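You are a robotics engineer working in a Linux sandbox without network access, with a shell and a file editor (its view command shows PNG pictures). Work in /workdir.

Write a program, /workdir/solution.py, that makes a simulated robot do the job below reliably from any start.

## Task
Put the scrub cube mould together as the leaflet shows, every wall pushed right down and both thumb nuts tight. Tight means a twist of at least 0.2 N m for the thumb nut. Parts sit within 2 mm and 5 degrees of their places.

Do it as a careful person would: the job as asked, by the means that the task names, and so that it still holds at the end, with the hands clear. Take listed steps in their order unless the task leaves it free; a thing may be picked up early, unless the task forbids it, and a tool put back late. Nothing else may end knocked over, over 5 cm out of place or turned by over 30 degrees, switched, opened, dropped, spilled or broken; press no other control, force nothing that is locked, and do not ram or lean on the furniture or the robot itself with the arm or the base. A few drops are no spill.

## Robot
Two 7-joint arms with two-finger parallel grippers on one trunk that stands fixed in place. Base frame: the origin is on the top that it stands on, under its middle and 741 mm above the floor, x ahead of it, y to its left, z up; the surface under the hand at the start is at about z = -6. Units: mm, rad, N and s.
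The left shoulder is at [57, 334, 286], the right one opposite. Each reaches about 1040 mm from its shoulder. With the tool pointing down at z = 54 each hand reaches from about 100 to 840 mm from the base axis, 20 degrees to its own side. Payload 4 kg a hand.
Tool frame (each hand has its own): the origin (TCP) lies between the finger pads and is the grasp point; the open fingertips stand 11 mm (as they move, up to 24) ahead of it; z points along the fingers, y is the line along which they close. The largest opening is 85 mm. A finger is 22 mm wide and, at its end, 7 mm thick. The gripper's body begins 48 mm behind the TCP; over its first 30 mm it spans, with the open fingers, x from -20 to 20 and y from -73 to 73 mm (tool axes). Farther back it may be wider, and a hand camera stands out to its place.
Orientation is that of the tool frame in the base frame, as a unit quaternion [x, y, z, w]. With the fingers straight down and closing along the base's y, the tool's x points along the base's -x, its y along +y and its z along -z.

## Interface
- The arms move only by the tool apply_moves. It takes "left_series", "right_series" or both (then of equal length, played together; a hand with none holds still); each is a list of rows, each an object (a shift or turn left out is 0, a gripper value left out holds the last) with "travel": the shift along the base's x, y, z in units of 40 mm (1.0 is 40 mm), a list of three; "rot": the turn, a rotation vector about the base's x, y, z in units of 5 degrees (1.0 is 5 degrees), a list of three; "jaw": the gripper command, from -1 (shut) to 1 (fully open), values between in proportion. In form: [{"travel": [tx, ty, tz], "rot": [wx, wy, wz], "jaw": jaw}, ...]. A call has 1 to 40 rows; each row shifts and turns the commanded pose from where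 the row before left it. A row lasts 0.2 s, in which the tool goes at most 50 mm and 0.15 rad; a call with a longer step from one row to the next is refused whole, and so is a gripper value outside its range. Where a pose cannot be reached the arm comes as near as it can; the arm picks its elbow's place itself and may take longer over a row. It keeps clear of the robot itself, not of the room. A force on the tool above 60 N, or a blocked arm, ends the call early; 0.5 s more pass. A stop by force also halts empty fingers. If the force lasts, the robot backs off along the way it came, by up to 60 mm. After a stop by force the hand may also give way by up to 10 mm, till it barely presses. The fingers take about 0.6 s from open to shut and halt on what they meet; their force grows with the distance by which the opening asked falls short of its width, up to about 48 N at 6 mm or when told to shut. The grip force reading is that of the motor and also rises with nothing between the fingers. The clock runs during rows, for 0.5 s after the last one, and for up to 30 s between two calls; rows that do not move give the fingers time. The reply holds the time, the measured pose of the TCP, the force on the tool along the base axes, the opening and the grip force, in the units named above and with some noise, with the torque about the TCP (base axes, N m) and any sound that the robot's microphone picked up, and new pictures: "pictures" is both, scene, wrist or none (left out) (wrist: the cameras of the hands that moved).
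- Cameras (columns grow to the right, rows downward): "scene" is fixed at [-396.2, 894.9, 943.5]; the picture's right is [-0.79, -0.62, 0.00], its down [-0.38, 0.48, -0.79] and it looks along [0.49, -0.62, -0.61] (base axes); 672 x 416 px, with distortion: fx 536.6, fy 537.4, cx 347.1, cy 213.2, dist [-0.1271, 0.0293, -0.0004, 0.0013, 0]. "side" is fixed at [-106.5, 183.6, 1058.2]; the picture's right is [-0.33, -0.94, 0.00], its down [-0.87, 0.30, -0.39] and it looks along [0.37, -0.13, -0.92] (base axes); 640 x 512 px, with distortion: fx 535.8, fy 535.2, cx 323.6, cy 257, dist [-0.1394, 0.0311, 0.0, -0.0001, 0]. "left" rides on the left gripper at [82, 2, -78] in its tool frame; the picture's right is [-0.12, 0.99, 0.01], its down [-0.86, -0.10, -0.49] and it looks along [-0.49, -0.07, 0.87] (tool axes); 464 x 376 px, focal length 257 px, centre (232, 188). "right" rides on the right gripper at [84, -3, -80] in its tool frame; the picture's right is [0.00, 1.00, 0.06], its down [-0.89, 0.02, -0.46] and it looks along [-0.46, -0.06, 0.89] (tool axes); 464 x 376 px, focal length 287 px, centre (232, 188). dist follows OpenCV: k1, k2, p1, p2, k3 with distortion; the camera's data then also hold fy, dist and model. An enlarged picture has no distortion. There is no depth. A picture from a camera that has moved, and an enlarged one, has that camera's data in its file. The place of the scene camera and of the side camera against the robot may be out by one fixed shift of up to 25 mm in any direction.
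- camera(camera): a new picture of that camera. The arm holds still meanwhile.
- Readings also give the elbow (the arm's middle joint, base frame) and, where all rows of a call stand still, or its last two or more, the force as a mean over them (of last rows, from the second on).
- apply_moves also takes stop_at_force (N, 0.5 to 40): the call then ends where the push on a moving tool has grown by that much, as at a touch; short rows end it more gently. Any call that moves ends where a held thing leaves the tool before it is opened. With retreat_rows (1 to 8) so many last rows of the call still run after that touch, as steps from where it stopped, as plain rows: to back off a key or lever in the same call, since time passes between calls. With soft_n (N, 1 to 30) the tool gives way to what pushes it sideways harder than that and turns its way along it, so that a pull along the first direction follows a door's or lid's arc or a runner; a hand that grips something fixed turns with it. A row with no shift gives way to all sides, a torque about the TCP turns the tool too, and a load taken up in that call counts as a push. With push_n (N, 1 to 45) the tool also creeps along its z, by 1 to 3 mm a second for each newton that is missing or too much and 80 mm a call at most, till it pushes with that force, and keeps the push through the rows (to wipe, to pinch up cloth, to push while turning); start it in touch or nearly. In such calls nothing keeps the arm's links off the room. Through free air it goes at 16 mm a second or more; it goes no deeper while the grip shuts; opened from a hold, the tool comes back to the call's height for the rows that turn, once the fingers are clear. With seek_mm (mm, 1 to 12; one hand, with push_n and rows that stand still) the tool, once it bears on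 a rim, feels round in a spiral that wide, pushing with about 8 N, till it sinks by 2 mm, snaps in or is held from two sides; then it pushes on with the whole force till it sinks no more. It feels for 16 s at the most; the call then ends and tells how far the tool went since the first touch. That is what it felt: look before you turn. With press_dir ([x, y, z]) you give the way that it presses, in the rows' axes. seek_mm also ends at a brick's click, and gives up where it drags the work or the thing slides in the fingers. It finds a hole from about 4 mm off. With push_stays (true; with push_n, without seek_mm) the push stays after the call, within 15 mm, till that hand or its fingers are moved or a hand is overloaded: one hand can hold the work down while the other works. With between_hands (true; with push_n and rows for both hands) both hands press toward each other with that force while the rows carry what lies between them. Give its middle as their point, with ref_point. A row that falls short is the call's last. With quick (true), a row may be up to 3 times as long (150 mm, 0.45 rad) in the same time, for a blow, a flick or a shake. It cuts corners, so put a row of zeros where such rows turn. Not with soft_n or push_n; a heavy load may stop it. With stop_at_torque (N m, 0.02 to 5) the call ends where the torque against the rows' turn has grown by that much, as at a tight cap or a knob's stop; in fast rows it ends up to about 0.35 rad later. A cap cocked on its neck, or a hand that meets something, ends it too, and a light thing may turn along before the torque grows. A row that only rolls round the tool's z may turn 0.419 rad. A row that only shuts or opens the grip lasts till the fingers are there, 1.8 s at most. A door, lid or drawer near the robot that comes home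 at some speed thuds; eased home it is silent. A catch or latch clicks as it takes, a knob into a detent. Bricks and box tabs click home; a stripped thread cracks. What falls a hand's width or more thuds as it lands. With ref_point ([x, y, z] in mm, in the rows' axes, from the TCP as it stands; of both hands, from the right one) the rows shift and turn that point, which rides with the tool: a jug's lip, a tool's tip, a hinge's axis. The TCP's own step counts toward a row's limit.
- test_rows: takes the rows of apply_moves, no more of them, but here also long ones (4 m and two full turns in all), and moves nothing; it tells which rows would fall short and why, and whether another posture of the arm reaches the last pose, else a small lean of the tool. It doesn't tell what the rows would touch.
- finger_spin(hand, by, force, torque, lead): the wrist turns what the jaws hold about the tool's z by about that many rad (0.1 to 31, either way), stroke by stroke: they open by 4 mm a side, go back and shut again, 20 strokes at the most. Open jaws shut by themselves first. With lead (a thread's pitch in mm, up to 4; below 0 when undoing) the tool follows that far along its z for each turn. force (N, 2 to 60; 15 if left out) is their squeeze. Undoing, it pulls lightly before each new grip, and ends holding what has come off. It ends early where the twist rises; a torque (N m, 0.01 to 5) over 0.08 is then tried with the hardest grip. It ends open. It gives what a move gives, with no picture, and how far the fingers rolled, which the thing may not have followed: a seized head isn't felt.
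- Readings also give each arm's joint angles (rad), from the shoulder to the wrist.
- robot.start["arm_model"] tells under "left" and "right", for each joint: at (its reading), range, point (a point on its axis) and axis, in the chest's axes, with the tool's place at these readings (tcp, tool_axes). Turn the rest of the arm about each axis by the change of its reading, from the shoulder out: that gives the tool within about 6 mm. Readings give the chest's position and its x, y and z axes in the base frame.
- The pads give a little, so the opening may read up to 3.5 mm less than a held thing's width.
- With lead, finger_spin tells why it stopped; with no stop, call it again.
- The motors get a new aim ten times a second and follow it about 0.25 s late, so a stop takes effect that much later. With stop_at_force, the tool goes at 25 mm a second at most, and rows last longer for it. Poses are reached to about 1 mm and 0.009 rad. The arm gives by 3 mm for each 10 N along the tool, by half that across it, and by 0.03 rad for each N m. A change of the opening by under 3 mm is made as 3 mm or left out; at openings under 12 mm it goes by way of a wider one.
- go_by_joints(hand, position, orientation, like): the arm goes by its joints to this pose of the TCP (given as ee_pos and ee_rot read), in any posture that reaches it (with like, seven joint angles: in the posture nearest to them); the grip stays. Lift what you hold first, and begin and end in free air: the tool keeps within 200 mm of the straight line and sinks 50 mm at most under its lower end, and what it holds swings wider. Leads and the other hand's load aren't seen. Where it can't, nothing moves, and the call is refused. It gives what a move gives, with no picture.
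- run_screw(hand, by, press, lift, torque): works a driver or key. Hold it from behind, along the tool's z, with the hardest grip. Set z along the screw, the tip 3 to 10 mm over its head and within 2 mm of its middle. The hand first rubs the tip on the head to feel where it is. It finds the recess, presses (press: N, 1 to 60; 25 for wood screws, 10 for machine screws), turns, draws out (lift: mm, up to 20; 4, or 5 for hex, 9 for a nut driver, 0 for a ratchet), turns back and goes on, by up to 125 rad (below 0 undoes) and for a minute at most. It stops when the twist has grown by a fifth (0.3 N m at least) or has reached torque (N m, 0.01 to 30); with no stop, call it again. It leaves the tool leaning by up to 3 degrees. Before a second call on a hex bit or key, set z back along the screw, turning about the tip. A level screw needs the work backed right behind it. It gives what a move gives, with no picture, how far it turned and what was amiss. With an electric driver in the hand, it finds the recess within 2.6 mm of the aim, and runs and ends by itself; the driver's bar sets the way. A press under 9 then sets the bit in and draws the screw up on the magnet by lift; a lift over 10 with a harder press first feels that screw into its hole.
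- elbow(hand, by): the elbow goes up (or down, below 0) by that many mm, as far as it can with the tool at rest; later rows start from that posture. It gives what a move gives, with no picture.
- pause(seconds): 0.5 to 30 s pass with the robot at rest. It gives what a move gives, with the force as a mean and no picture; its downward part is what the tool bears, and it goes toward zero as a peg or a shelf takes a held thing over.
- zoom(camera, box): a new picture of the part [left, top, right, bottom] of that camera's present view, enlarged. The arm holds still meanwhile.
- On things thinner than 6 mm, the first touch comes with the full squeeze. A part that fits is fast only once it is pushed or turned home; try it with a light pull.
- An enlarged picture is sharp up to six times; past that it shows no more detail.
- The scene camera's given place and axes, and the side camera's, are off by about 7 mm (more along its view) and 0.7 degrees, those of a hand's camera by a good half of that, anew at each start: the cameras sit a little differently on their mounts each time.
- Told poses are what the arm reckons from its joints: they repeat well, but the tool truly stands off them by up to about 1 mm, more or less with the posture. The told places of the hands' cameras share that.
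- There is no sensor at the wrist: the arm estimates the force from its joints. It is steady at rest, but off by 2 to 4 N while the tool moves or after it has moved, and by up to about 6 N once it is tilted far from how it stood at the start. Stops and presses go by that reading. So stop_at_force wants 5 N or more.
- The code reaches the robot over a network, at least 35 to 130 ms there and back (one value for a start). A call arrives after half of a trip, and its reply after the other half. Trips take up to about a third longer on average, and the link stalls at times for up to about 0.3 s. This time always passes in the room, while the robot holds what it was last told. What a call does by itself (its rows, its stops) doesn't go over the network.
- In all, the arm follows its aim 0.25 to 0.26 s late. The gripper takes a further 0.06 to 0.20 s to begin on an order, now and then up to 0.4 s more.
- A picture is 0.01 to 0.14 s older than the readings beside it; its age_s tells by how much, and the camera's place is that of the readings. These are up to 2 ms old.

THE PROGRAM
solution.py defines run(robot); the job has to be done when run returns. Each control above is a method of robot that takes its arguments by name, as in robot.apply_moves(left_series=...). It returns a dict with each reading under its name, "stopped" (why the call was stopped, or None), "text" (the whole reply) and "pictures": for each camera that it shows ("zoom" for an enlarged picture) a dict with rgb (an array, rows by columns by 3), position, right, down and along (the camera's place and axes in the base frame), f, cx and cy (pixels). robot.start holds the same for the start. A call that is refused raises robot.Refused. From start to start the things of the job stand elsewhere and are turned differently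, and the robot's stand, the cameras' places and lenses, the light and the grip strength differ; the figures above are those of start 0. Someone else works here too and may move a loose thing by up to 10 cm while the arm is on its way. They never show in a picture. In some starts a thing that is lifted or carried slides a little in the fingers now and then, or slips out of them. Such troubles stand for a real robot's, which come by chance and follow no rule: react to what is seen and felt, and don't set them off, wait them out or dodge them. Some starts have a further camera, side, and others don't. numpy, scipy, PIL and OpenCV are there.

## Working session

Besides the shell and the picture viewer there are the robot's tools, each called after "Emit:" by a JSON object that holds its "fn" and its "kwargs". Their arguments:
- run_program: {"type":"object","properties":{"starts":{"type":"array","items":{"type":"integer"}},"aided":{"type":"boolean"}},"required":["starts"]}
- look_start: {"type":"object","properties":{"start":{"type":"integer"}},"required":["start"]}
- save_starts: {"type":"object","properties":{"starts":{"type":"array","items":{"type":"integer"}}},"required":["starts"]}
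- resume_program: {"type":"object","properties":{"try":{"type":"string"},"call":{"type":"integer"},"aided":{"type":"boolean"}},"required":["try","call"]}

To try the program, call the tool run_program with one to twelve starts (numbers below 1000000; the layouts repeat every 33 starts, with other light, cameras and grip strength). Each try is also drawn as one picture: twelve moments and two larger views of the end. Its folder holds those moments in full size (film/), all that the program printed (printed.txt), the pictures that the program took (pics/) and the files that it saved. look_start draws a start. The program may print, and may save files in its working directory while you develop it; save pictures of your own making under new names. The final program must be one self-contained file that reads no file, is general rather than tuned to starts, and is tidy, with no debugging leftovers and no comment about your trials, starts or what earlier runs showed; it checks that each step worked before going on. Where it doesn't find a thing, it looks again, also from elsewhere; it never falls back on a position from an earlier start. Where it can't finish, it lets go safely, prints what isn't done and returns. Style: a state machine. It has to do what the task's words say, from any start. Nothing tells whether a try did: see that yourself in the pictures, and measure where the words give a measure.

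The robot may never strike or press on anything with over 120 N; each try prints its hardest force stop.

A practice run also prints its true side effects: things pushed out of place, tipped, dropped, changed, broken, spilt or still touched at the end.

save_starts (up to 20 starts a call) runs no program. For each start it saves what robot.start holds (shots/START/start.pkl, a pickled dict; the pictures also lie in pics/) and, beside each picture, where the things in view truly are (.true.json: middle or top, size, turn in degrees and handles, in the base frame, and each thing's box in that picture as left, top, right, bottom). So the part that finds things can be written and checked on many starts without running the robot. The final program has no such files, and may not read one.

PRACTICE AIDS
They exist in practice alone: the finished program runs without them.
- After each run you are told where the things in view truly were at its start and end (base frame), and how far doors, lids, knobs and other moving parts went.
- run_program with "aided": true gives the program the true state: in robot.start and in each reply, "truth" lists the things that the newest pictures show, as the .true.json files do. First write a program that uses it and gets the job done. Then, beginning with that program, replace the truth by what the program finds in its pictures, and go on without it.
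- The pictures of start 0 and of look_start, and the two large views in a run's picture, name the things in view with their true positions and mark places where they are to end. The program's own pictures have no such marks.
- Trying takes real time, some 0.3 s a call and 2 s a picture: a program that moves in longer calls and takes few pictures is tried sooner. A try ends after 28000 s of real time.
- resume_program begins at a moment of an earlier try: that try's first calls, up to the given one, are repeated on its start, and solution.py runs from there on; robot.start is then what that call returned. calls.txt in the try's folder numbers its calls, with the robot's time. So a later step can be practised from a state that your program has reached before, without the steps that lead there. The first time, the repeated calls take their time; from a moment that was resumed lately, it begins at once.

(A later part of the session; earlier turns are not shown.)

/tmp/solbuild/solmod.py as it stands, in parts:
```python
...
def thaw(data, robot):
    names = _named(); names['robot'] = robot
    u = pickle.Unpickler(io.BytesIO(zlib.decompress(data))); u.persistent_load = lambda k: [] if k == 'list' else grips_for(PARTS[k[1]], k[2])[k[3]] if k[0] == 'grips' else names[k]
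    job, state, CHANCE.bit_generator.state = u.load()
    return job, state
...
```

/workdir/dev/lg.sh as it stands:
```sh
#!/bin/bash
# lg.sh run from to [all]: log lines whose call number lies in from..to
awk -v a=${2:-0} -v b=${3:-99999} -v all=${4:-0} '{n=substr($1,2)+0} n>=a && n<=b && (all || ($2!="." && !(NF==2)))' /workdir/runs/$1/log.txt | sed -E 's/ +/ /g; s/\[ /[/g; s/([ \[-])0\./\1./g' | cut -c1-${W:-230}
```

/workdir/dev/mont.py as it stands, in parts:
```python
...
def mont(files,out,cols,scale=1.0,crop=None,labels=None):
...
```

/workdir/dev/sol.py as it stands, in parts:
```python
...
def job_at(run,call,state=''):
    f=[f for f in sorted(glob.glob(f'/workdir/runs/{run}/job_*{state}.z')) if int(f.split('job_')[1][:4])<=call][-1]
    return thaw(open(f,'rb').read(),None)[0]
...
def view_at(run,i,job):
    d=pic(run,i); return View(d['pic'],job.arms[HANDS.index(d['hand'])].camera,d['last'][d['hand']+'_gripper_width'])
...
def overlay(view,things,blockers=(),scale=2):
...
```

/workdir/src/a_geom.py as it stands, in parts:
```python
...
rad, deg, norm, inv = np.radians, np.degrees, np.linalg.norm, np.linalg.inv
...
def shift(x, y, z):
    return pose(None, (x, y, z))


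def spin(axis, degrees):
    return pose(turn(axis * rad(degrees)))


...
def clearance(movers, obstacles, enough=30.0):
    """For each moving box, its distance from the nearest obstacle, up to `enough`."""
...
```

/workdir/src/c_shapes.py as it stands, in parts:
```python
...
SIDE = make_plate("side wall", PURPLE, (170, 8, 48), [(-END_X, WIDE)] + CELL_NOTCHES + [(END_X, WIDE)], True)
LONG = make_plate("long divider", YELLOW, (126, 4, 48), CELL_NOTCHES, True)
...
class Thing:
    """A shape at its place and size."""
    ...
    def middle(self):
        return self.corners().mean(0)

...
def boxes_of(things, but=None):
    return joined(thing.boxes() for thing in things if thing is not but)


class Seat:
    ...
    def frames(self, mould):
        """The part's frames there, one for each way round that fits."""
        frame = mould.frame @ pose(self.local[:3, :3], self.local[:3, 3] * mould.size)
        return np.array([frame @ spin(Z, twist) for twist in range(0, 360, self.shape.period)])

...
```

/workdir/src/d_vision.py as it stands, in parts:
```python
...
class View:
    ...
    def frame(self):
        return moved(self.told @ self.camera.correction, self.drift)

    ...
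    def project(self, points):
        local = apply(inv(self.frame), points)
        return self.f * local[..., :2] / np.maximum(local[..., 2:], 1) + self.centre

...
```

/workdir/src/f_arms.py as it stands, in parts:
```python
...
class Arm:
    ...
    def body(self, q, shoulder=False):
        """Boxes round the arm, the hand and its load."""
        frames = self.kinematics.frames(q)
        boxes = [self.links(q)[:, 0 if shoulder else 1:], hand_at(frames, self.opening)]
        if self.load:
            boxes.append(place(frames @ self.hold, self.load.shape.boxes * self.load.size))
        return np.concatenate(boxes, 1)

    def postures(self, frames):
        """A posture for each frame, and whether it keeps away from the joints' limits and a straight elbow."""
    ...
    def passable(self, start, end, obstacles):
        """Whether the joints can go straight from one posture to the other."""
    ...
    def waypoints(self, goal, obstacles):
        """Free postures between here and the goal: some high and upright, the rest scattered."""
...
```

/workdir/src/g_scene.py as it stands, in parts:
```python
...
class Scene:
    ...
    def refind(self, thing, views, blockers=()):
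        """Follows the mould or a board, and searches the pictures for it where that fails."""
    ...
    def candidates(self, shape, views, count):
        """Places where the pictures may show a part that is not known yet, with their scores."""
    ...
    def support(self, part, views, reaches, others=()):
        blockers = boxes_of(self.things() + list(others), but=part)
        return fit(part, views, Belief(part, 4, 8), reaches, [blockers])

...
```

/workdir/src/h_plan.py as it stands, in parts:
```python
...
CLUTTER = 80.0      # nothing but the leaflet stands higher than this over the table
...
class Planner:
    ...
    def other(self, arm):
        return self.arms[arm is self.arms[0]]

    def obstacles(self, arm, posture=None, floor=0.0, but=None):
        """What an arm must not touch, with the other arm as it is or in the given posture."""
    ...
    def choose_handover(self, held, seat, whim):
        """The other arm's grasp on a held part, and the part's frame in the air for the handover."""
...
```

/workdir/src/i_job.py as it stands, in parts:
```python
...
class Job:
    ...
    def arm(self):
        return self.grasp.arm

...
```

```bash
cd /workdir && cat src/c_shapes.py; cat src/a_geom.py src/b_kin.py
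```

```text
from b_kin import *  # DEV


# ------------------------------------------------------------------ shapes

LIGHT, DARK, PURPLE, YELLOW = range(4)


class Shape:
    """A solid of prisms at its nominal size: faces to draw, edge points to fit, boxes to hit."""

    def __init__(self, kind, colour, period=180):
        self.kind, self.colour = kind, colour
        self.period = period                # the turn about z after which it looks the same
        self.faces = []
        self.edges = np.zeros((0, 5, 3))    # point, tangent, two face normals, colour
        self.boxes = np.zeros((0, 2, 3))    # lowest and highest corner

    def edge(self, a, b, first, second, colour):
        count = max(1, int(norm(b - a) / 2.5))
        points = a + (np.arange(count)[:, None] + 0.5) / count * (b - a)
        rest = [unit(np.cross(first, second)), first, second, [colour] * 3]
        self.edges = np.concatenate([self.edges, [[point] + rest for point in points]])

    def prism(self, outline, axis, low, high, hole=False, colour=None):
        """An outline in the two other axes, drawn out along `axis` from `low` to `high`."""
        outline, way = np.array(outline, float), np.eye(3)[axis]
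        colour = self.colour if colour is None else colour
        under, over = np.insert(outline, axis, low, 1), np.insert(outline, axis, high, 1)
        sense = np.sign(np.cross(under, np.roll(under, -1, 0)).sum(0) @ way) * (-1 if hole else 1)
        normals = sense * unit(np.cross(np.roll(under, -1, 0) - under, way))
        if not hole:
            self.faces += [under, over]
        for i, normal in enumerate(normals):
            j = (i + 1) % len(outline)
            self.edge(under[i], under[j], -way, normal, colour)
            self.edge(over[i], over[j], way, normal, colour)
            if not hole:
                self.faces.append(np.array([under[i], under[j], over[j], over[i]]))
                if (under[j] - under[i]) @ normals[i - 1] < 0:
                    self.edge(under[i], over[i], normal, normals[i - 1], colour)

    def box(self, low, high):
        self.boxes = np.concatenate([self.boxes, [[low, high]]])

    def absorb(self, other, frame):
        """Makes another shape, set square into this one, a part of it."""
        edges = other.edges.copy()
        edges[:, 0], edges[:, 1:4] = apply(frame, edges[:, 0]), edges[:, 1:4] @ frame[:3, :3].T
        self.edges = np.concatenate([self.edges, edges])
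        self.faces += [apply(frame, face) for face in other.faces]
        self.boxes = np.concatenate([self.boxes, np.sort(apply(frame, other.boxes), 1)])
        self.period = 360


def rectangle(x0, x1, y0, y1):
    return [(x0, y0), (x1, y0), (x1, y1), (x0, y1)]


def circle(x, y, radius, count=24):
    angles = np.arange(count) * 2 * np.pi / count
    return np.c_[np.cos(angles), np.sin(angles)] * radius / np.cos(np.pi / count) + (x, y)


def rod(x, y, radius, low, high):
    """Three boxes that stand for an upright cylinder."""
    halves = radius * np.array([(0.96, 0.4), (0.73, 0.73), (0.4, 0.96)])
    return [[(x - a, y - b, low), (x + a, y + b, high)] for a, b in halves]


WIDE, NARROW = 4.4, 2.4     # half widths of the slots for walls and for dividers
WALL_Y, CELL_X, END_X, STUD_X = 37.0, 33.0, 68.0, 94.0
GROOVE_DEPTH, NOTCH_DEPTH, CHAMFER = 8.0, 20.4, 1.6
BASE_HEIGHT, RIM, SLEEVE_TOP, STUD_TOP = 20.0, 40.0, 32.0, 54.0
BOARD_HEIGHT = 8.0
NUT_RADIUS, NUT_HEIGHT, COLLAR = 13.5, 16.0, 5.0


def make_base():
    shape = Shape("mould", LIGHT)
    shape.prism(rectangle(-115, 115, -60, 60), 2, -BASE_HEIGHT, 0)
    shape.box((-115, -60, -BASE_HEIGHT), (115, 60, -GROOVE_DEPTH))
    lands = [-60, 60]
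    for y, width, length in ((-WALL_Y, WIDE, 85.4), (0, NARROW, 63.4), (WALL_Y, WIDE, 85.4)):
        shape.prism(rectangle(-length, length, y - width, y + width), 2, -GROOVE_DEPTH, 0, hole=True)
        lands += [y - width, y + width]
    for y0, y1 in np.sort(lands).reshape(-1, 2):
        shape.box((-115, y0, -BASE_HEIGHT), (115, y1, 0))
    for x in (-STUD_X, STUD_X):
        shape.prism(circle(x, 0, 6), 2, 0, SLEEVE_TOP)
        shape.box((x - 5, -5, 0), (x + 5, 5, SLEEVE_TOP))
        shape.box((x - 3, -3, 0), (x + 3, 3, STUD_TOP))
    shape.edges = shape.edges[shape.edges[:, 2, 2] > 0.5]
    return shape


def make_plate(kind, colour, size, notches, from_top, handle=0.0):
    """A notched plate: x along it, y through it, z up from the middle of its lower edge."""
    shape, c = Shape(kind, colour), CHAMFER
    end, face, height = size[0] / 2, size[1] / 2, size[2]
    outline = [(-end, c), (c - end, 0)]
    for x, half in notches:
        outline += [(x - half - c, 0), (x - half, c), (x - half, NOTCH_DEPTH),
                    (x + half, NOTCH_DEPTH), (x + half, c), (x + half + c, 0)]
    outline += [(end - c, 0), (end, c), (end, height - c), (end - c, height)]
    if handle:
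        outline += [(handle, height), (handle, height + handle), (-handle, height + handle), (-handle, height)]
        shape.box((-handle, -face, height - c), (handle, face, height + handle))
    outline = np.array(outline + [(c - end, height), (-end, height - c)])
    shape.box((c / 2 - end, -face, NOTCH_DEPTH), (end - c / 2, face, height - c / 2))
    teeth = [c / 2 - end] + [x + side * half for x, half in notches for side in (-1, 1)] + [end - c / 2]
    for a, b in zip(teeth[::2], teeth[1::2]):
        shape.box((a, -face, c), (b, face, NOTCH_DEPTH + c))
    if from_top:
        outline[:, 1] = height - outline[:, 1]
        shape.boxes[:, :, 2] = height - shape.boxes[:, ::-1, 2]
    shape.prism(outline, 1, -face, face)
    return shape


def make_end_wall():
    shape = make_plate("end wall", PURPLE, (106, 8, RIM), [(-WALL_Y, WIDE), (WALL_Y, WIDE)], False)
    shape.period = 360
    shape.prism(rectangle(-16, 16, 4, 38), 2, SLEEVE_TOP, RIM)
    shape.prism(circle(0, STUD_X - END_X, 3.5, 12), 2, SLEEVE_TOP, RIM, hole=True)
    for x0, x1, y0, y1 in ((-16, 16, 0, 22.5), (-16, 16, 29.5, 38), (-16, -3, 0, 38), (3, 16, 0, 38)):
        shape.box((x0, y0, SLEEVE_TOP), (x1, y1, RIM))
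    x, y, z = shape.edges[:, 0].T
    shape.edges = shape.edges[~((np.abs(x) < 16.1) & np.isclose(y, 4) & (z > SLEEVE_TOP - 0.1))]
    return shape


def make_nut():
    shape = Shape("thumb nut", YELLOW, 15)
    shape.prism(circle(0, 0, NUT_RADIUS, 32), 2, COLLAR, NUT_HEIGHT, colour=DARK)
    shape.prism(circle(0, 0, 7.8), 2, 0, COLLAR)
    shape.prism(circle(0, 0, 7.8), 2, 10, NUT_HEIGHT)
    shape.prism(circle(0, 0, 3.4, 12), 2, 0, NUT_HEIGHT, hole=True)
    x, y, z = shape.edges[:, 0].T
    shape.edges = shape.edges[(np.hypot(x, y) > 10) | (z <= COLLAR) | (z == NUT_HEIGHT)]
    for low, high in rod(0, 0, NUT_RADIUS - 0.6, COLLAR, NUT_HEIGHT):
        shape.box(low, high)
    shape.box((-5, -5, 0), (5, 5, NUT_HEIGHT))
    return shape


def make_board(kind, length, width, slots, pegs=()):
    """A board with pairs of rails across it, between which the parts are meant to stand."""
    shape = Shape(kind, DARK, 360)
    blocks = [((-length / 2, -width / 2, 0), (length / 2, width / 2, BOARD_HEIGHT))]
    for x, half, reach in slots:
        blocks += [((a, -reach, BOARD_HEIGHT), (a + 4, reach, 18)) for a in (x - half - 4.4, x + half + 0.4)]
    for low, high in blocks:
        shape.prism(rectangle(low[0], high[0], low[1], high[1]), 2, low[2], high[2], colour=LIGHT if low[2] else DARK)
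        shape.box(low, high)
    for x in pegs:
        shape.box((x - 5.5, -5.5, 0), (x + 5.5, 5.5, 40))
    shape.edges = shape.edges[(shape.edges[:, 2, 2] > 0.5) | (shape.edges[:, 0, 2] == 0)]
    return shape


def make_leaflet():
    """The leaflet's face from the middle of its foot, with a margin, and the stand behind it."""
    shape = Shape("leaflet", LIGHT, 360)
    shape.prism(rectangle(-210, 210, 0, 297), 2, -1, 0)
    shape.box((-220, 0, -120), (220, 305, 10))
    return shape


CELL_NOTCHES = [(-CELL_X, NARROW), (0, NARROW), (CELL_X, NARROW)]
SIDE = make_plate("side wall", PURPLE, (170, 8, 48), [(-END_X, WIDE)] + CELL_NOTCHES + [(END_X, WIDE)], True)
LONG = make_plate("long divider", YELLOW, (126, 4, 48), CELL_NOTCHES, True)
CROSS = make_plate("cross divider", YELLOW, (106, 4, RIM), [(-WALL_Y, WIDE), (0, NARROW), (WALL_Y, WIDE)], False, 16)
END = make_end_wall()
NUT = make_nut()
BOARDS = (make_board("wall board", 190, 200, [(-15, NARROW, 53), (30, WIDE, 75), (75, WIDE, 75)]),
          make_board("divider board", 260, 140, [(-110, NARROW, 49), (-65, NARROW, 49), (-20, NARROW, 49),
                                                 (25, WIDE, 49), (90, WIDE, 49)], (51, 116)))
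LEAFLET = make_leaflet()
LEAFLET_LEAN = 62
DRAWINGS = np.array([(-152, 62, 0), (-52, 60, 0), (50, 78, 0), (151, 64, 0), (-52, 200, 0), (48, 195, 0), (148, 195, 0)])


class Thing:
    """A shape at its place and size."""

    def __init__(self, shape, frame, size):
        self.shape, self.frame, self.size = shape, frame, size

    def at(self, points):
        """Base-frame places of nominal points of the shape."""
        return apply(self.frame, np.asarray(points, float) * self.size)

    def boxes(self):
        return place(self.frame, self.shape.boxes * self.size)

    def points(self):
        return self.at(self.shape.edges[:, 0])

    def corners(self, margin=0.0):
        """The corners of a box round it all."""
        ends = self.shape.boxes.reshape(-1, 3) * self.size
        return corners_of(place(self.frame, [[ends.min(0) - margin, ends.max(0) + margin]]))[0]

    def middle(self):
        return self.corners().mean(0)

    def offset_from(self, frame):
        """How far it is from lying at the frame (mm and degrees), whichever way round it looks the same."""
        local = inv(frame) @ self.frame
        period = self.shape.period
        twist = abs((heading(local[:3, 0]) + period / 2) % period - period / 2) if period >= 180 else 0
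        distance = norm(self.middle() - Thing(self.shape, frame, self.size).middle())
        return distance, max(twist, deg(np.arccos(np.clip(local[2, 2], -1, 1))))

    def lies_like(self, other):
        distance, angle = self.offset_from(other.frame)
        return distance < 5 and angle < 14

    def overlaps(self, others):
        return clearance(self.boxes(), boxes_of(others), 0).min() < -1.5


def boxes_of(things, but=None):
    return joined(thing.boxes() for thing in things if thing is not but)


class Seat:
    """Where a part belongs on the base, and from what height above that it can touch the mould."""

    def __init__(self, shape, position, yaw, entry):
        self.shape, self.local, self.entry = shape, shift(*position) @ spin(Z, yaw), entry

    def frames(self, mould):
        """The part's frames there, one for each way round that fits."""
        frame = mould.frame @ pose(self.local[:3, :3], self.local[:3, 3] * mould.size)
        return np.array([frame @ spin(Z, twist) for twist in range(0, 360, self.shape.period)])

    def part_in(self, mould, height=0.0):
        """The part as it stands there, or so high over it."""
        return Thing(self.shape, moved(self.frames(mould)[0], height * Z), mould.size)


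# The steps of the leaflet, in their order.
SEATS = ([Seat(SIDE, (0, y, -GROOVE_DEPTH), 0, GROOVE_DEPTH) for y in (-WALL_Y, WALL_Y)]
         + [Seat(LONG, (0, 0, -GROOVE_DEPTH), 0, GROOVE_DEPTH)]
         + [Seat(CROSS, (x, 0, 0), 90, RIM) for x in (0, -CELL_X, CELL_X)]
         + [Seat(END, (side * END_X, 0, 0), -90 * side, RIM) for side in (-1, 1)]
         + [Seat(NUT, (x, 0, RIM), 0, STUD_TOP - RIM) for x in (-STUD_X, STUD_X)])


def tip_of(opening):
    """How far the fingertips stand ahead of the TCP: they swing on links."""
    return np.sqrt(57.5 ** 2 - (opening / 2 - 5.7) ** 2) - 33.2


def finger_boxes(opening):
    """The gripper's moving parts in the tool frame, the two pads first."""
    pad, tip = opening / 2, tip_of(opening)
    knuckle = 63 + pad / 4
    steps = [(11, 0, 7, 0, 38), (9, 0, 12.5, 8.5, 38), (20, 1, 35, 38, 52), (20, 1, (30 + knuckle - pad) / 2, 52, 70)]
    boxes = [[(-x, side * (pad + inner), tip - back), (x, side * (pad + outer), tip - front)]
             for x, inner, outer, front, back in steps for side in (-1, 1)]
    return np.array(boxes + [[(-20, -knuckle, -100), (20, knuckle, -44)]])
from collections import Counter
from contextlib import suppress
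from enum import Enum
from functools import cache, cached_property
from itertools import product

import cv2
import numpy as np
from scipy.sparse.csgraph import dijkstra
from scipy.spatial.transform import Rotation

# ---------------------------------------------------------------- geometry

HANDS = ("left", "right")
X, Y, Z = np.eye(3)
CHANCE = np.random.default_rng(0)
rad, deg, norm, inv = np.radians, np.degrees, np.linalg.norm, np.linalg.inv


def unit(v):
    return v / np.maximum(norm(v, axis=-1, keepdims=True), 1e-12)


def turn(vector):
    """Rotation matrices of rotation vectors."""
    return Rotation.from_rotvec(vector).as_matrix()


def turn_of(matrix):
    """Rotation vectors of rotation matrices."""
    return Rotation.from_matrix(matrix).as_rotvec()


def pose(rotation=None, position=(0, 0, 0)):
    result = np.eye(4)
    if rotation is not None:
        result[:3, :3] = rotation
    result[:3, 3] = position
    return result


def shift(x, y, z):
    return pose(None, (x, y, z))


def spin(axis, degrees):
    return pose(turn(axis * rad(degrees)))


def apply(frame, points):
    return np.asarray(points, float) @ frame[:3, :3].T + frame[:3, 3]


def moved(frame, vector):
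    """The frame shifted along the base's axes."""
    return pose(frame[:3, :3], frame[:3, 3] + vector)


def gap(a, b):
    """Distance (mm) and angle (degrees) between two frames."""
    return norm(a[:3, 3] - b[:3, 3]), deg(norm(turn_of(a[:3, :3] @ b[:3, :3].T)))


def heading(vector):
    return deg(np.arctan2(vector[1], vector[0]))


def tool_down(position, yaw=0.0, lean=0.0):
    """A tool pose whose camera faces `yaw`; a positive lean makes it look more steeply down."""
    return pose(turn(Z * rad(yaw)) @ np.diag([-1.0, 1.0, -1.0]) @ turn(Y * rad(lean)), position)


def place(frames, boxes):
    """Boxes, given by two corners, set into frames. Each becomes five rows: axes, middle, half sizes."""
    frames, boxes = np.asarray(frames), np.asarray(boxes, float)
    axes = np.swapaxes(frames[..., :3, :3], -1, -2)
    result = np.zeros(frames.shape[:-2] + (len(boxes), 5, 3))
    result[..., :3, :] = axes[..., None, :, :]
    result[..., 3, :] = boxes.mean(1) @ axes + frames[..., None, :3, 3]
    result[..., 4, :] = np.abs(boxes[:, 1] - boxes[:, 0]) / 2
    return result


def corners_of(boxes):
    signs = np.array([(x, y, z) for x in (-1, 1) for y in (-1, 1) for z in (-1, 1)])
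    return boxes[..., 3:4, :] + (signs * boxes[..., 4:, :]) @ boxes[..., :3, :]


def joined(box_sets):
    return np.concatenate([np.zeros((0, 5, 3))] + list(box_sets))


def clearance(movers, obstacles, enough=30.0):
    """For each moving box, its distance from the nearest obstacle, up to `enough`."""
    flat = movers.reshape(-1, 5, 3)
    result = np.full(len(flat), float(enough))
    extents = [np.einsum("nij,ni->nj", np.abs(b[:, :3]), b[:, 4]) for b in (flat, obstacles)]
    apart = np.abs(flat[:, None, 3] - obstacles[:, 3]) - extents[0][:, None] - extents[1]
    i, j = np.nonzero((apart < enough).all(2))
    a, b = flat[i], obstacles[j]
    crossed = unit(np.cross(a[:, :3, None], b[:, None, :3]).reshape(-1, 9, 3) + 1e-9)
    axes = np.concatenate([a[:, :3], b[:, :3], crossed], 1)
    spans = np.concatenate([(a[:, 3] - b[:, 3])[:, None], a[:, :3] * a[:, 4, :, None], b[:, :3] * b[:, 4, :, None]], 1)
    lengths = np.abs(axes @ spans.transpose(0, 2, 1))
    np.minimum.at(result, i, (lengths[..., 0] - lengths[..., 1:].sum(2)).max(1))
    return result.reshape(movers.shape[:-2])


def hidden(points, eye, boxes):
    """Which points a box hides from the eye."""
    start = np.einsum("bij,bj->bi", boxes[:, :3], eye - boxes[:, 3])
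    ray = ((points - eye) @ boxes[:, :3].reshape(-1, 3).T).reshape(len(points), len(boxes), 3) + 1e-9
    middle, half = -start / ray, (boxes[:, 4] - 0.1) / np.abs(ray)
    enter, leave = (middle - half).max(2), (middle + half).min(2)
    return ((enter < leave) & (enter > 0) & (enter < 1)).any(1)
from a_geom import *  # DEV


# -------------------------------------------------------------- kinematics

class Kinematics:
    """Forward and inverse kinematics of one arm, for many postures at once."""

    def __init__(self, model, chest):
        points = np.array(model["point"] + [model["tcp"]], float) + chest
        axes = unit(np.array(model["axis"], float))
        tool = np.array(model["tool_axes"], float).T
        for i, angle in enumerate(model["at"]):
            back = turn(-angle * axes[i])
            points[i + 1:] = (points[i + 1:] - points[i]) @ back.T + points[i]
            axes[i + 1:] = axes[i + 1:] @ back.T
            tool = back @ tool
        self.points, self.axes, self.tool = points, np.round(axes), np.round(tool)
        self.low, self.high = np.array(model["range"], float).T
        self.shoulder = np.array([points[0, 0], points[0, 1], points[1, 2]])
        self.upper, self.fore, self.hand = np.diff(points[[1, 3, 5, 7], 2])

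    def chain(self, q):
        """Joint points with the TCP last, joint axes and tool axes."""
        q = np.atleast_2d(q)
        rotation = np.tile(np.eye(3), (len(q), 1, 1))
        points, axes = [np.tile(self.points[0], (len(q), 1))], []
        for i in range(7):
            axes.append(rotation @ self.axes[i])
            rotation = rotation @ turn(q[:, i, None] * self.axes[i])
            points.append(points[-1] + rotation @ (self.points[i + 1] - self.points[i]))
        return np.stack(points, 1), np.stack(axes, 1), rotation @ self.tool

    def frames(self, q):
        points, _, rotation = self.chain(q)
        result = np.tile(np.eye(4), (len(points), 1, 1))
        result[:, :3, :3], result[:, :3, 3] = rotation, points[:, 7]
        return result

    def slack(self, q):
        """How far the posture is from its nearest joint limit (rad)."""
        return np.minimum(q - self.low, self.high - q).min(-1)

    def solve(self, frames, swivel=0.0):
        """Elbow-up postures for tool frames, with the elbow swung aside by `swivel` (rad)."""
        frames = np.reshape(frames, (-1, 4, 4))
        reach = frames[:, :3, 3] - self.hand * frames[:, :3, 2] - self.shoulder
        length = norm(reach, axis=1, keepdims=True)
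        along = reach / length
        up = unit(Z - along * along[:, 2:])
        swivel = np.reshape(swivel, (-1, 1))
        out = up * np.cos(swivel) + np.cross(along, up) * np.sin(swivel)
        cosine = np.clip((self.upper ** 2 + length ** 2 - self.fore ** 2) / (2 * self.upper * length), -1, 0.9999)
        upper = along * cosine + out * np.sqrt(1 - cosine ** 2)
        fore = unit(reach - self.upper * upper)
        hinge = unit(np.cross(upper, fore))
        first = self._euler(np.stack([np.cross(hinge, upper), hinge, upper], 2))
        flipped = np.abs(first[:, 2]) > np.pi / 2
        first[flipped] = first[flipped] * [1, -1, 1] - np.sign(first[flipped]) * [np.pi, 0, np.pi]
        forearm = np.stack([np.cross(hinge, fore), hinge, fore], 1)
        last = self._euler(forearm @ frames[:, :3, :3] @ self.tool.T)
        bend = np.arccos(np.clip((upper * fore).sum(1), -1, 1))
        return self.refine(frames, np.c_[first, bend, last] * self.axes.sum(1))

    def refine(self, frames, q, rounds=4):
        """Postures near `q` for the frames, and whether each one reaches its frame."""
        frames, q = np.reshape(frames, (-1, 4, 4)), np.array(np.atleast_2d(q), float)
        for step in range(rounds + 1):
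            points, axes, rotation = self.chain(q)
            error = np.c_[frames[:, :3, 3] - points[:, 7],
                          300 * turn_of(frames[:, :3, :3] @ rotation.transpose(0, 2, 1))]
            if step < rounds:
                columns = np.concatenate([np.cross(axes, points[:, 7:] - points[:, :7]), 300 * axes], 2)
                normal = columns.transpose(0, 2, 1) @ columns + 25 * np.eye(6)
                q += np.clip((columns @ np.linalg.solve(normal, error[..., None]))[..., 0], -0.3, 0.3)
        return q, (norm(error, axis=1) < 1.0) & (self.slack(q) > 0)

    @staticmethod
    def _euler(m):
        """Angles about z, y and z, the middle one positive."""
        first = np.arctan2(m[:, 1, 2], m[:, 0, 2])
        middle = np.arccos(np.clip(m[:, 2, 2], -1, 1))
        both = np.arctan2(m[:, 1, 0] - m[:, 0, 1], m[:, 0, 0] + m[:, 1, 1])
        return np.c_[first, middle, (both - first + np.pi) % (2 * np.pi) - np.pi]
```

```bash
cd /workdir/dev && cat > t19.py <<'E'
from sol import *
run='017_start2'
job=job_at(run,63,'INSPECT'); sc=job.scene
views=[view_at(run,i,job) for i in (18,19,20)]
for t in [sc.mould]+sc.boards: sc.refind(t,views)
print([b.middle() for b in sc.boards])
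c=[p for s in (SIDE,LONG) for p in sc.candidates(s,views,8)]
for p in c:
    s=sc.support(p,views,(3,2,1)); print(p.shape.kind,p.middle(),round(p.frame[2,2],2),round(s.share,2),s.tried,s.hits-.55*s.tried)
job2=job_at(run,72,'FIND')
mont('/tmp/m.png',[overlay(v,job2.scene.loose,[boxes_of(job2.scene.boards)]) for v in views],2,1) if 0 else cv2.imwrite('/tmp/m.png',np.hstack([overlay(v,job2.scene.loose,[boxes_of(job2.scene.boards)],1.4) for v in views]))
E
python t19.py
```

```text
[array([261.52, 487.57,   2.18]), array([ 223.07, -195.77,   13.43])]
side wall [328.91 505.28  24.32] 1.0 0.85 654 204.29999999999995
side wall [288.36 494.78  24.13] 1.0 0.86 674 218.29999999999995
side wall [327.59 504.76  24.99] -1.0 0.61 686 43.69999999999999
side wall [328.55 493.02  24.66] -0.99 0.46 697 -61.35000000000002
side wall [320.62 523.37  24.97] -0.99 0.43 711 -81.05000000000001
side wall [288.29 494.71  24.4 ] -1.0 0.72 661 120.44999999999999
side wall [332.88 474.77  24.31] 0.99 0.44 722 -75.10000000000002
side wall [326.3  508.63  24.4 ] -1.0 0.56 675 10.749999999999943
long divider [246.47 483.94  24.59] 1.0 0.72 492 88.39999999999998
long divider [247.76 484.01  24.59] -1.0 0.79 379 97.54999999999998
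long divider [255.06 454.74  23.98] 1.0 0.57 413 14.849999999999994
long divider [240.13 513.61  24.06] 1.0 0.6 409 24.049999999999983
long divider [240.24 470.01  28.74] -0.85 0.5 407 -17.850000000000023
long divider [238.48 476.31  28.88] -0.85 0.5 406 -17.30000000000001
long divider [243.96 454.93  28.77] -0.85 0.51 403 -10.650000000000006
long divider [239.95 513.33  24.65] -1.0 0.54 403 -0.6500000000000057
```

View /tmp/m.png

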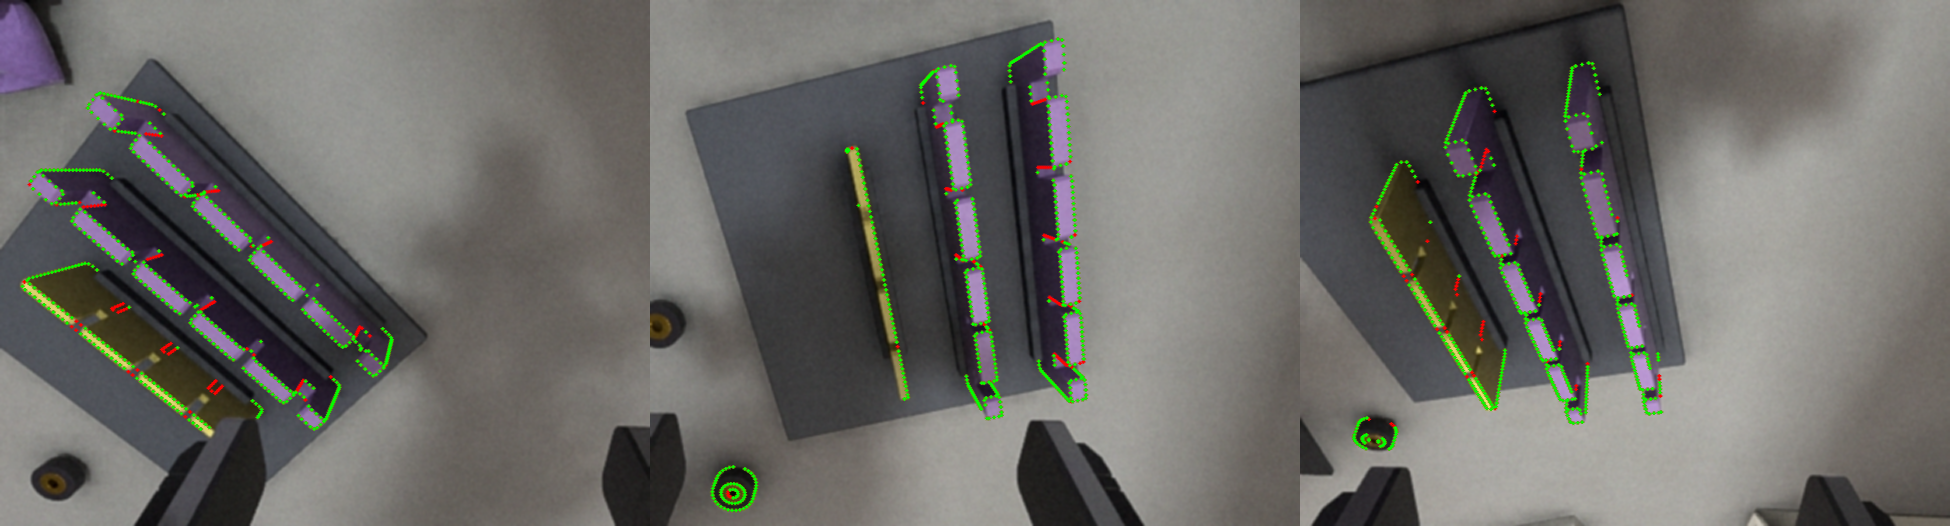

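```bash
cd /workdir/dev && cat >> t19.py <<'E'
up=[p for p in c if p.shape is LONG][0]; dn=[p for p in c if p.shape is LONG][1]
print(up.frame,dn.frame)
flip=Thing(LONG,dn.frame@shift(0,0,48*dn.size)@spin(X,180),dn.size)
s=sc.support(flip,views,(3,2,1)); print(flip.middle(),s.share,s.tried,s.hits-.55*s.tried)
def crop(v,p):
    im=overlay(v,[p],[boxes_of(sc.boards)],3); u=v.project(p.middle())*3; x,y=int(max(u[0]-250,0)),int(max(u[1]-320,0)); return im[y:y+640,x:x+500]
cv2.imwrite('/tmp/m.png',np.hstack([crop(v,up) for v in views]))
E
python t19.py | tail -9
```

```text
long divider [239.95 513.33  24.65] -1.0 0.54 403 -0.6500000000000057
[[ -0.25  -0.97   0.07 244.86]
 [  0.97  -0.25   0.02 483.51]
 [ -0.     0.08   1.     2.76]
 [  0.     0.     0.     1.  ]] [[ -0.25   0.97  -0.01 248.01]
 [  0.97   0.25   0.   484.  ]
 [  0.    -0.01  -1.    46.48]
 [  0.     0.     0.     1.  ]]
[247.85 484.16  24.1 ] 0.8975609756097561 402 146.89999999999998
```

View /tmp/m.png

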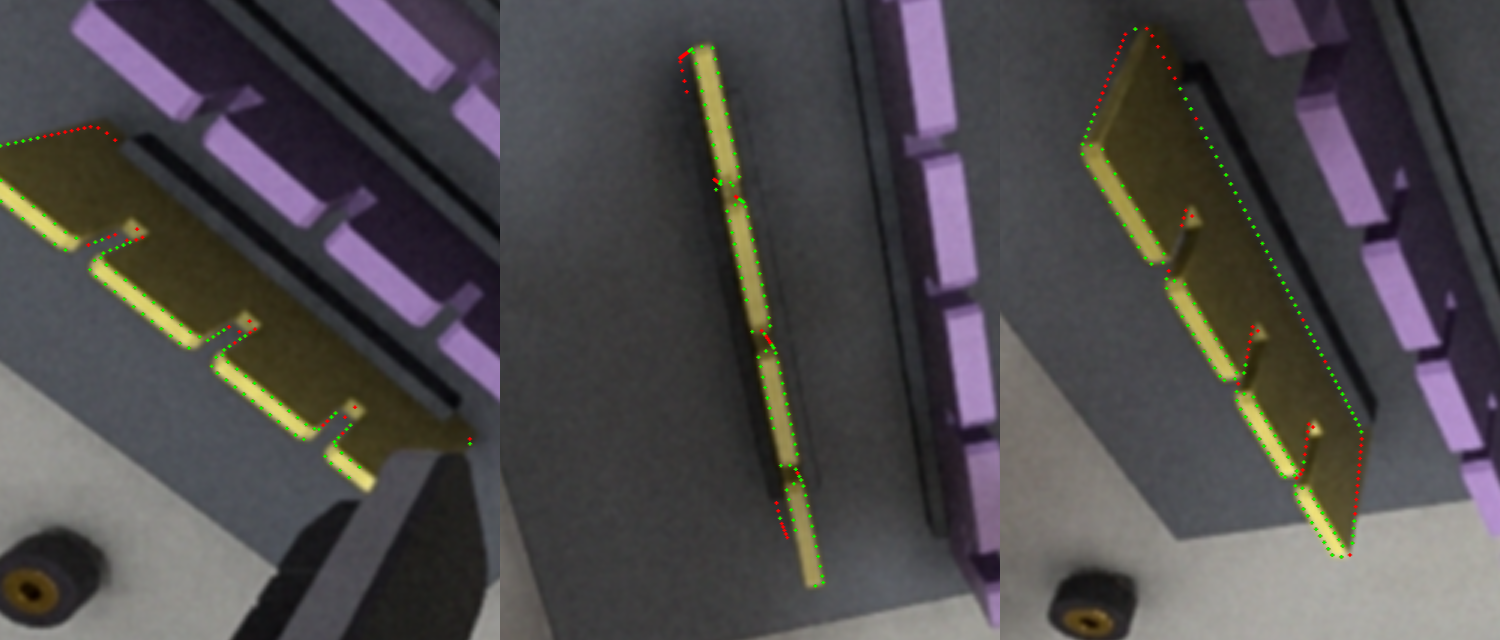

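```bash
cd /workdir/dev && cat > t20.py <<'E'
from sol import *
for run,call in (('017_start2',178),('017_start0',9999),('017_start9',9999)):
    fs=sorted(glob.glob(f'/workdir/runs/{run}/job_*HAND_OVER.z')); print([f.split('job_')[1][:4] for f in fs])
    job=thaw(open(fs[0],'rb').read(),None)[0]
    pl=job.planner; arm=job.arm
    t=time.time(); grasp,frame=pl.choose_handover(job.grasp,job.seat,0); print('t',time.time()-t)
    q,good=arm.postures(frame@inv(arm.hold)); print(arm.name,arm.joints,q[0],good, (frame@inv(arm.hold))[:3,2],(frame@grasp.grip)[:3,2],frame[:3,3])
    ob=pl.obstacles(arm,pl.rests[pl.other(arm)],floor=CLUTTER)
    path=np.linspace(arm.joints,q[0],30); room=clearance(arm.body(path),ob,20)
    print(room.min(1).round(0),room.argmin(1))
    pp=arm.kinematics.frames(path)[:,:3,3]; print(pp[::4].round())
    w=arm.waypoints(q[0],ob); print(len(w),sum(arm.passable(arm.joints,x,ob) for x in w),sum(arm.passable(x,q[0],ob) for x in w))
print(arm.kinematics.low,arm.kinematics.high)
E
python t20.py; cd ..; W=200 dev/lg.sh 017_start0 305 343 1 | cut -c1-210 | head -60
```

```text
['0178', '0179', '0180', '0181', '0182', '0183', '0184', '0185', '0186']
t 4.460477590560913
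left [-0.67  0.12  0.03  2.36 -0.01  0.66 -1.11] [ 0.09  1.09  0.    2.29 -1.58  1.63  1.68] [ True] [-0.07 -1.    0.05] [-0.1   0.99 -0.03] [334.73 -10.57 191.15]
[ 20.  12.   3.  -4. -10. -15. -18. -20. -20. -18. -16. -12.  -7.  -1.   7.  11.  -1. -12. -14. -14. -14. -14. -14.  -7.   4.  16.  20.  20.  20.  20.] [ 0 21 21 21 21 21 21 21 21 21 21 21 21 21 21  0  0  0  0  0  0  0  0  0  0  0  0  0  0  0]
[[249. 485. 145.]
 [249. 396. 125.]
 [247. 308. 126.]
 [249. 226. 141.]
 [258. 154. 164.]
 [275.  93. 185.]
 [299.  43. 197.]
 [328.   2. 194.]]
26 13 8
['0292', '0294', '0299', '0309', '0321', '0324', '0325', '0328', '0329']
t 2.0144121646881104
right [-1.48  0.57 -0.14  2.4  -0.67  0.93  1.08] [ 0.25  0.49  0.    2.26 -1.58  1.15  2.22] [ True] [-0.06  0.92 -0.38] [-0.1  -0.99  0.08] [336.44  67.59 210.71]
[20. 20. 20. 20. 20. 20. 20. 20. 20. 20. 20. 20. 20. 20. 20. 20. 20. 20. 20. 20. 20. 20. 20. 20. 20. 20. 20. 20. 20. 20.] [0 0 0 0 0 0 0 0 0 0 0 0 0 0 0 0 0 0 0 0 0 0 0 0 0 0 0 0 0 0]
[[ 247. -411.  128.]
 [ 294. -382.  138.]
 [ 337. -340.  149.]
 [ 371. -285.  163.]
 [ 393. -219.  179.]
 [ 401. -144.  197.]
 [ 390.  -65.  218.]
 [ 361.   15.  242.]]
45 42 42
['0564', '0570', '0574', '0580', '0586', '0597', '0600', '0603', '0604']
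t 1.5317378044128418
right [ 1.27  1.05 -0.02  0.77 -0.31  1.3  -1.26] [ 0.04  0.5   0.    2.48 -1.5   1.06  2.8 ] [ True] [-0.01  0.87 -0.49] [-0.12 -0.86 -0.5 ] [309.94 -23.04 194.94]
[17. 20. 20. 19. 20. 20. 20. 20. 20. 20. 20. 20. 20. 20. 15.  9.  4. -0. -3. -2.  1.  4.  8. 12. 18. 20. 20. 20. 20. 20.] [11  0 17 17  0  0  0  0  0  0  0  0  0  0  0  0  0  0  0  0  0  0  0  0  0  0  0  0  0  0]
[[161. 347. 125.]
 [208. 283. 122.]
 [241. 220. 129.]
 [266. 163. 141.]
 [285. 110. 157.]
 [299.  59. 172.]
 [309.  10. 184.]
 [310. -38. 192.]]
28 17 22
[-3.05 -2.2  -3.05  0.03 -3.05 -2.04 -3.05] [3.05 2.2  3.05 2.53 3.05 2.04 3.05]
[305|66] REFUSED left [-.71 1.09 -.58 2.21 -1.16 1.25 2.67]
[305|66] . go_by l 631.0 {} [370.9, 582.6, 166.4] F [-.9, -1.7, 2.2] Tz .05 w 85.1 .0
[306|66] REFUSED left [-.55 1.15 -.62 2.12 -1.51 1.72 2.8 ]
[306|66] . go_by l 632.6 {} [386.6, 443.4, 160.6] F [.4, .1, 2.8] Tz -.06 w 85.1 .01
[307|66] REFUSED left [-.71 1.09 -.58 2.21 -1.16 1.25 2.67]
[307|66] . go_by l 634.9 {} [305.1, 522.5, 189.7] F [-1.8, -.7, 2.5] Tz -.02 w 85.1 .03
[308|66] REFUSED left [-.71 1.09 -.58 2.21 -1.16 1.25 2.67]
[308|66] TROUBLE the left arm finds no free way
[308|66] RECOVER
[309|66] CARRY
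[309|66] HAND_OVER
[309|66] handover 17.71 [9.56 . -2.35] [.5 . .87] 19.42 [305.42 -13.33 154.72] [.02 -.79 -.61]
[309|66] . go_by l 640.3 {} [280.5, 600.2, 240.7] F [-1.8, -2.2, .5] Tz -.07 w 85.1 .01
[310|66] . go_by r 644.7 {} [261.3, -265.5, 239.1] F [.1, 1.3, -1.7] Tz -.2 w 7.2 .03
[311|66] . go_by r 648.0 {} [322.7, -56.0, 179.7] F [1.2, -1.9, -.7] Tz -.22 w 7.2 .03
[312|66] . go_by l 653.6 {} [301.2, 37.1, 181.6] F [.5, -1.5, 1.9] Tz -.35 w 85.1 .03
[315|67] last look .83 161 [2.16 -.52 .07] .48
[315|67] . apply l 656.9 {} [300.9, 38.0, 181.7] F [.3, -2.5, 1.8] Tz -.26 w 19.2 
[316|67] . apply l 658.0 {} [302.6, 17.5, 166.5] F [-2.0, -1.8, 3.8] Tz .07 w 19.2 
[317|67] . apply l 660.2 {'stop_at_force': 12} [304.2, -11.2, 146.0] F [-1.2, -1.0, 4.0] Tz .02 w 19.2 
[318|67] . apply l 661.2 {} [304.3, -11.0, 146.0] F [-.9, -1.1, 3.6] Tz .0 w 7.7 
[319|67] . apply r 662.8 {} [323.3, -56.2, 179.5] F [1.6, -1.6, -1.3] Tz -.13 w 14.4 
[320|67] . apply r 664.4 {} [338.3, -114.8, 180.3] F [-1.0, 1.1, -2.4] Tz -.33 w 14.4 
[321|67] CARRY
[321|67] HAND_OVER
[321|67] handover 3.58 [-. 20. 54.66] [. . -1.] 41.67 [320.12 -4.72 220.65] [-.23 .86 -.46]
[321|67] . go_by r 671.1 {} [388.8, -566.1, 207.4] F [1.4, .0, -1.2] Tz -.06 w 14.4 .02
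[322|67] . go_by r 674.3 {} [280.3, -600.3, 240.2] F [.6, -.8, -1.2] Tz -.03 w 14.4 .05
[323|67] TROUBLE the left arm finds no free way
[323|67] RECOVER
[324|67] CARRY
[324|67] HAND_OVER
[324|67] handover 3.7 [-. 20. 54.66] [. . -1.] 41.67 [314.86 73.32 167.52] [.06 .86 -.5 ]
[324|67] TROUBLE the left arm finds no free way
[324|67] RECOVER
[325|67] CARRY
[325|67] HAND_OVER
[325|67] handover 3.65 [-. 20. 56.66] [. . -1.] 36.67 [287.74 -35.96 234.38] [-.32 .95 .05]
[325|67] . go_by l 689.4 {} [280.2, -35.7, 227.6] F [-1.0, -1.9, 3.2] Tz -.09 w 7.2 .0
[326|67] . apply r 690.8 {} [280.4, -600.3, 240.0] F [.5, -.9, -1.3] Tz -.02 w 85.1 
[327|67] TROUBLE the right arm finds no free way
[327|67] RECOVER
[328|67] CARRY
[328|67] HAND_OVER
[328|67] handover 3.61 [. 30.36 54.45] [-. -.17 -.98] 41.67 [289.31 1.68 205.26] [-.01 .83 -.56]
[328|67] TROUBLE the left arm finds no free way
[328|67] RECOVER
[329|67] CARRY
[329|67] HAND_OVER
[329|67] . go_by l 707.1 {} [287.5, 23.6, 230.5] F [-1.6, .3, 2.0] Tz -.24 w 7.2 .02
[330|67] . go_by l 709.0 {} [305.0, 200.2, 149.8] F [-1.7, -2.9, 3.1] Tz .02 w 7.2 .02
[331|67] . apply l 714.3 {'stop_at_force': 8} [305.2, 200.2, 46.2] F [-1.3, .2, 4.3] Tz .01 w 7.2 stopped in row 22 (left hand): the force on the tool changed by as much as was asked; the commanded po
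[332|67] . apply l 715.3 {} [305.2, 200.2, 46.1] F [-1.2, .0, 3.7] Tz .02 w 19.2 
[333|67] . apply l 716.5 {} [304.6, 200.4, 118.7] F [-1.6, -1.2, 1.4] Tz -.15 w 19.2 
```

```bash
cd /workdir && grep -i -m5 "refus" runs/017_start0/calls.txt | cut -c1-400; sed -n 295,312p runs/017_start0/calls.txt | cut -c1-250; W=200 dev/lg.sh 017_start0 280 305 1 | cut -c1-200 | head -50
```

```text
295 592.1 s go_by_joints
296 598.0 s go_by_joints
297 602.8 s go_by_joints
298 604.5 s go_by_joints
299 606.9 s pause
300 612.5 s go_by_joints
301 620.8 s go_by_joints
302 622.3 s go_by_joints
303 625.1 s go_by_joints
304 627.0 s go_by_joints
305 629.4 s go_by_joints
306 631.0 s go_by_joints
307 632.6 s go_by_joints
308 634.9 s go_by_joints
309 636.8 s pause
310 640.3 s go_by_joints
311 644.7 s go_by_joints
312 648.0 s go_by_joints
[281|65] check end wall .87 [-.3 .4 -.2] .2 mould [208.1 38.3 11.6] 72.42
[281|65] FIND
[281|65] PICK
[281|65] grasp end wall right 31.12 [229.57 -381.41 2.03] grip [-33.08 . 41.14] [.17 . -.98] 14.42
[281|65] . go_by l 559.6 {} [245.9, 233.5, 230.1] F [.6, -1.0, 1.0] Tz .06 w 85.1 .04
[282|65] . go_by l 565.7 {} [280.5, 600.4, 239.8] F [-.1, -2.1, 1.8] Tz -.06 w 85.1 .04
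[283|65] . go_by r 568.2 {} [179.5, -510.8, 132.1] F [3.0, -2.5, -.6] Tz .27 w 85.1 .01
[286|66] last look .91 176 [.37 1.57 .09] .18
[286|66] . apply r 571.2 {} [179.6, -511.0, 132.1] F [3.0, -2.6, -.7] Tz .27 w 14.4 
[287|66] . apply r 573.0 {} [232.8, -431.5, 48.8] F [1.2, -3.7, -3.5] Tz .25 w 14.4 
[288|66] . apply r 575.0 {'stop_at_force': 12} [247.2, -411.2, 25.4] F [1.3, -2.6, -1.7] Tz .24 w 14.4 
[289|66] . apply r 576.1 {} [247.1, -411.1, 25.9] F [1.9, -2.0, .5] Tz .2 w 7.7 
[290|66] . apply r 577.5 {} [247.5, -411.4, 45.8] F [.7, -1.5, -2.4] Tz -.1 w 7.7 
[291|66] . apply r 578.9 {} [246.5, -410.7, 128.4] F [1.4, -.8, -3.4] Tz -.1 w 7.2 
[292|66] CARRY
[292|66] HAND_OVER
[292|66] handover 17.67 [14.21 . -4.05] [.17 . .98] 19.42 [336.44 67.59 210.71] [-.1 -.99 .08]
[292|66] . go_by r 586.2 {} [350.9, 34.2, 248.7] F [1.8, -1.4, -2.3] Tz .01 w 7.2 .01
[293|66] TROUBLE the left arm finds no free way
[293|66] RECOVER
[294|66] CARRY
[294|66] HAND_OVER
[294|66] handover 17.69 [23.82 . -2.35] [-.5 . .87] 19.42 [286.33 -23.56 189.97] [-.24 -.97 -.02]
[294|66] . go_by r 592.1 {} [481.2, -2.6, 359.7] F [1.4, -1.1, -3.0] Tz -.11 w 7.2 .03
[295|66] REFUSED right [-.78 .81 -.61 2.36 -1.29 1.13 -.79]
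[295|66] REFUSED right [-.26 .6 -.22 2.19 -1.71 1.27 .13]
[295|66] . go_by r 598.0 {} [359.4, -.0, 373.8] F [-.1, .3, -.5] Tz -.23 w 7.2 .01
[296|66] . go_by r 602.8 {} [366.6, -117.1, 283.5] F [.9, .4, -4.0] Tz -.21 w 7.2 .03
[297|66] . go_by r 604.5 {} [265.6, -71.9, 186.9] F [-.2, .2, -2.5] Tz -.24 w 7.2 .01
[298|66] TROUBLE the left arm finds no free way
[298|66] RECOVER
[299|66] CARRY
[299|66] HAND_OVER
[299|66] handover 17.72 [9.56 . -2.35] [.5 . .87] 19.42 [313.34 -69.36 166.46] [-.31 -.95 -.01]
[299|66] . go_by r 612.5 {} [422.2, -269.0, 392.4] F [2.0, -1.0, -4.2] Tz -.19 w 7.2 .02
[300|66] REFUSED right [-.04 .29 . 2.44 -1.3 .97 2.25]
[300|66] . go_by r 620.8 {} [296.6, -71.2, 246.6] F [.2, -.1, -.2] Tz -.12 w 7.2 .03
[301|66] . go_by r 622.3 {} [321.4, -93.1, 213.1] F [.3, .0, -1.6] Tz .11 w 7.2 .04
[302|66] . go_by l 625.1 {} [414.4, 366.7, 222.1] F [-.4, .6, 1.6] Tz -.14 w 85.1 .02
[303|66] REFUSED left [-.71 1.09 -.58 2.21 -1.16 1.25 2.67]
[303|66] . go_by l 627.0 {} [452.5, 398.1, 179.8] F [.0, -.5, 3.8] Tz -.26 w 85.1 .02
[304|66] REFUSED left [-.71 1.09 -.58 2.21 -1.16 1.25 2.67]
[304|66] . go_by l 629.4 {} [374.3, 448.1, 161.2] F [-.8, -2.2, 1.5] Tz -.13 w 85.1 .01
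[305|66] REFUSED left [-.71 1.09 -.58 2.21 -1.16 1.25 2.67]
[305|66] . go_by l 631.0 {} [370.9, 582.6, 166.4] F [-.9, -1.7, 2.2] Tz .05 w 85.1 .0
```

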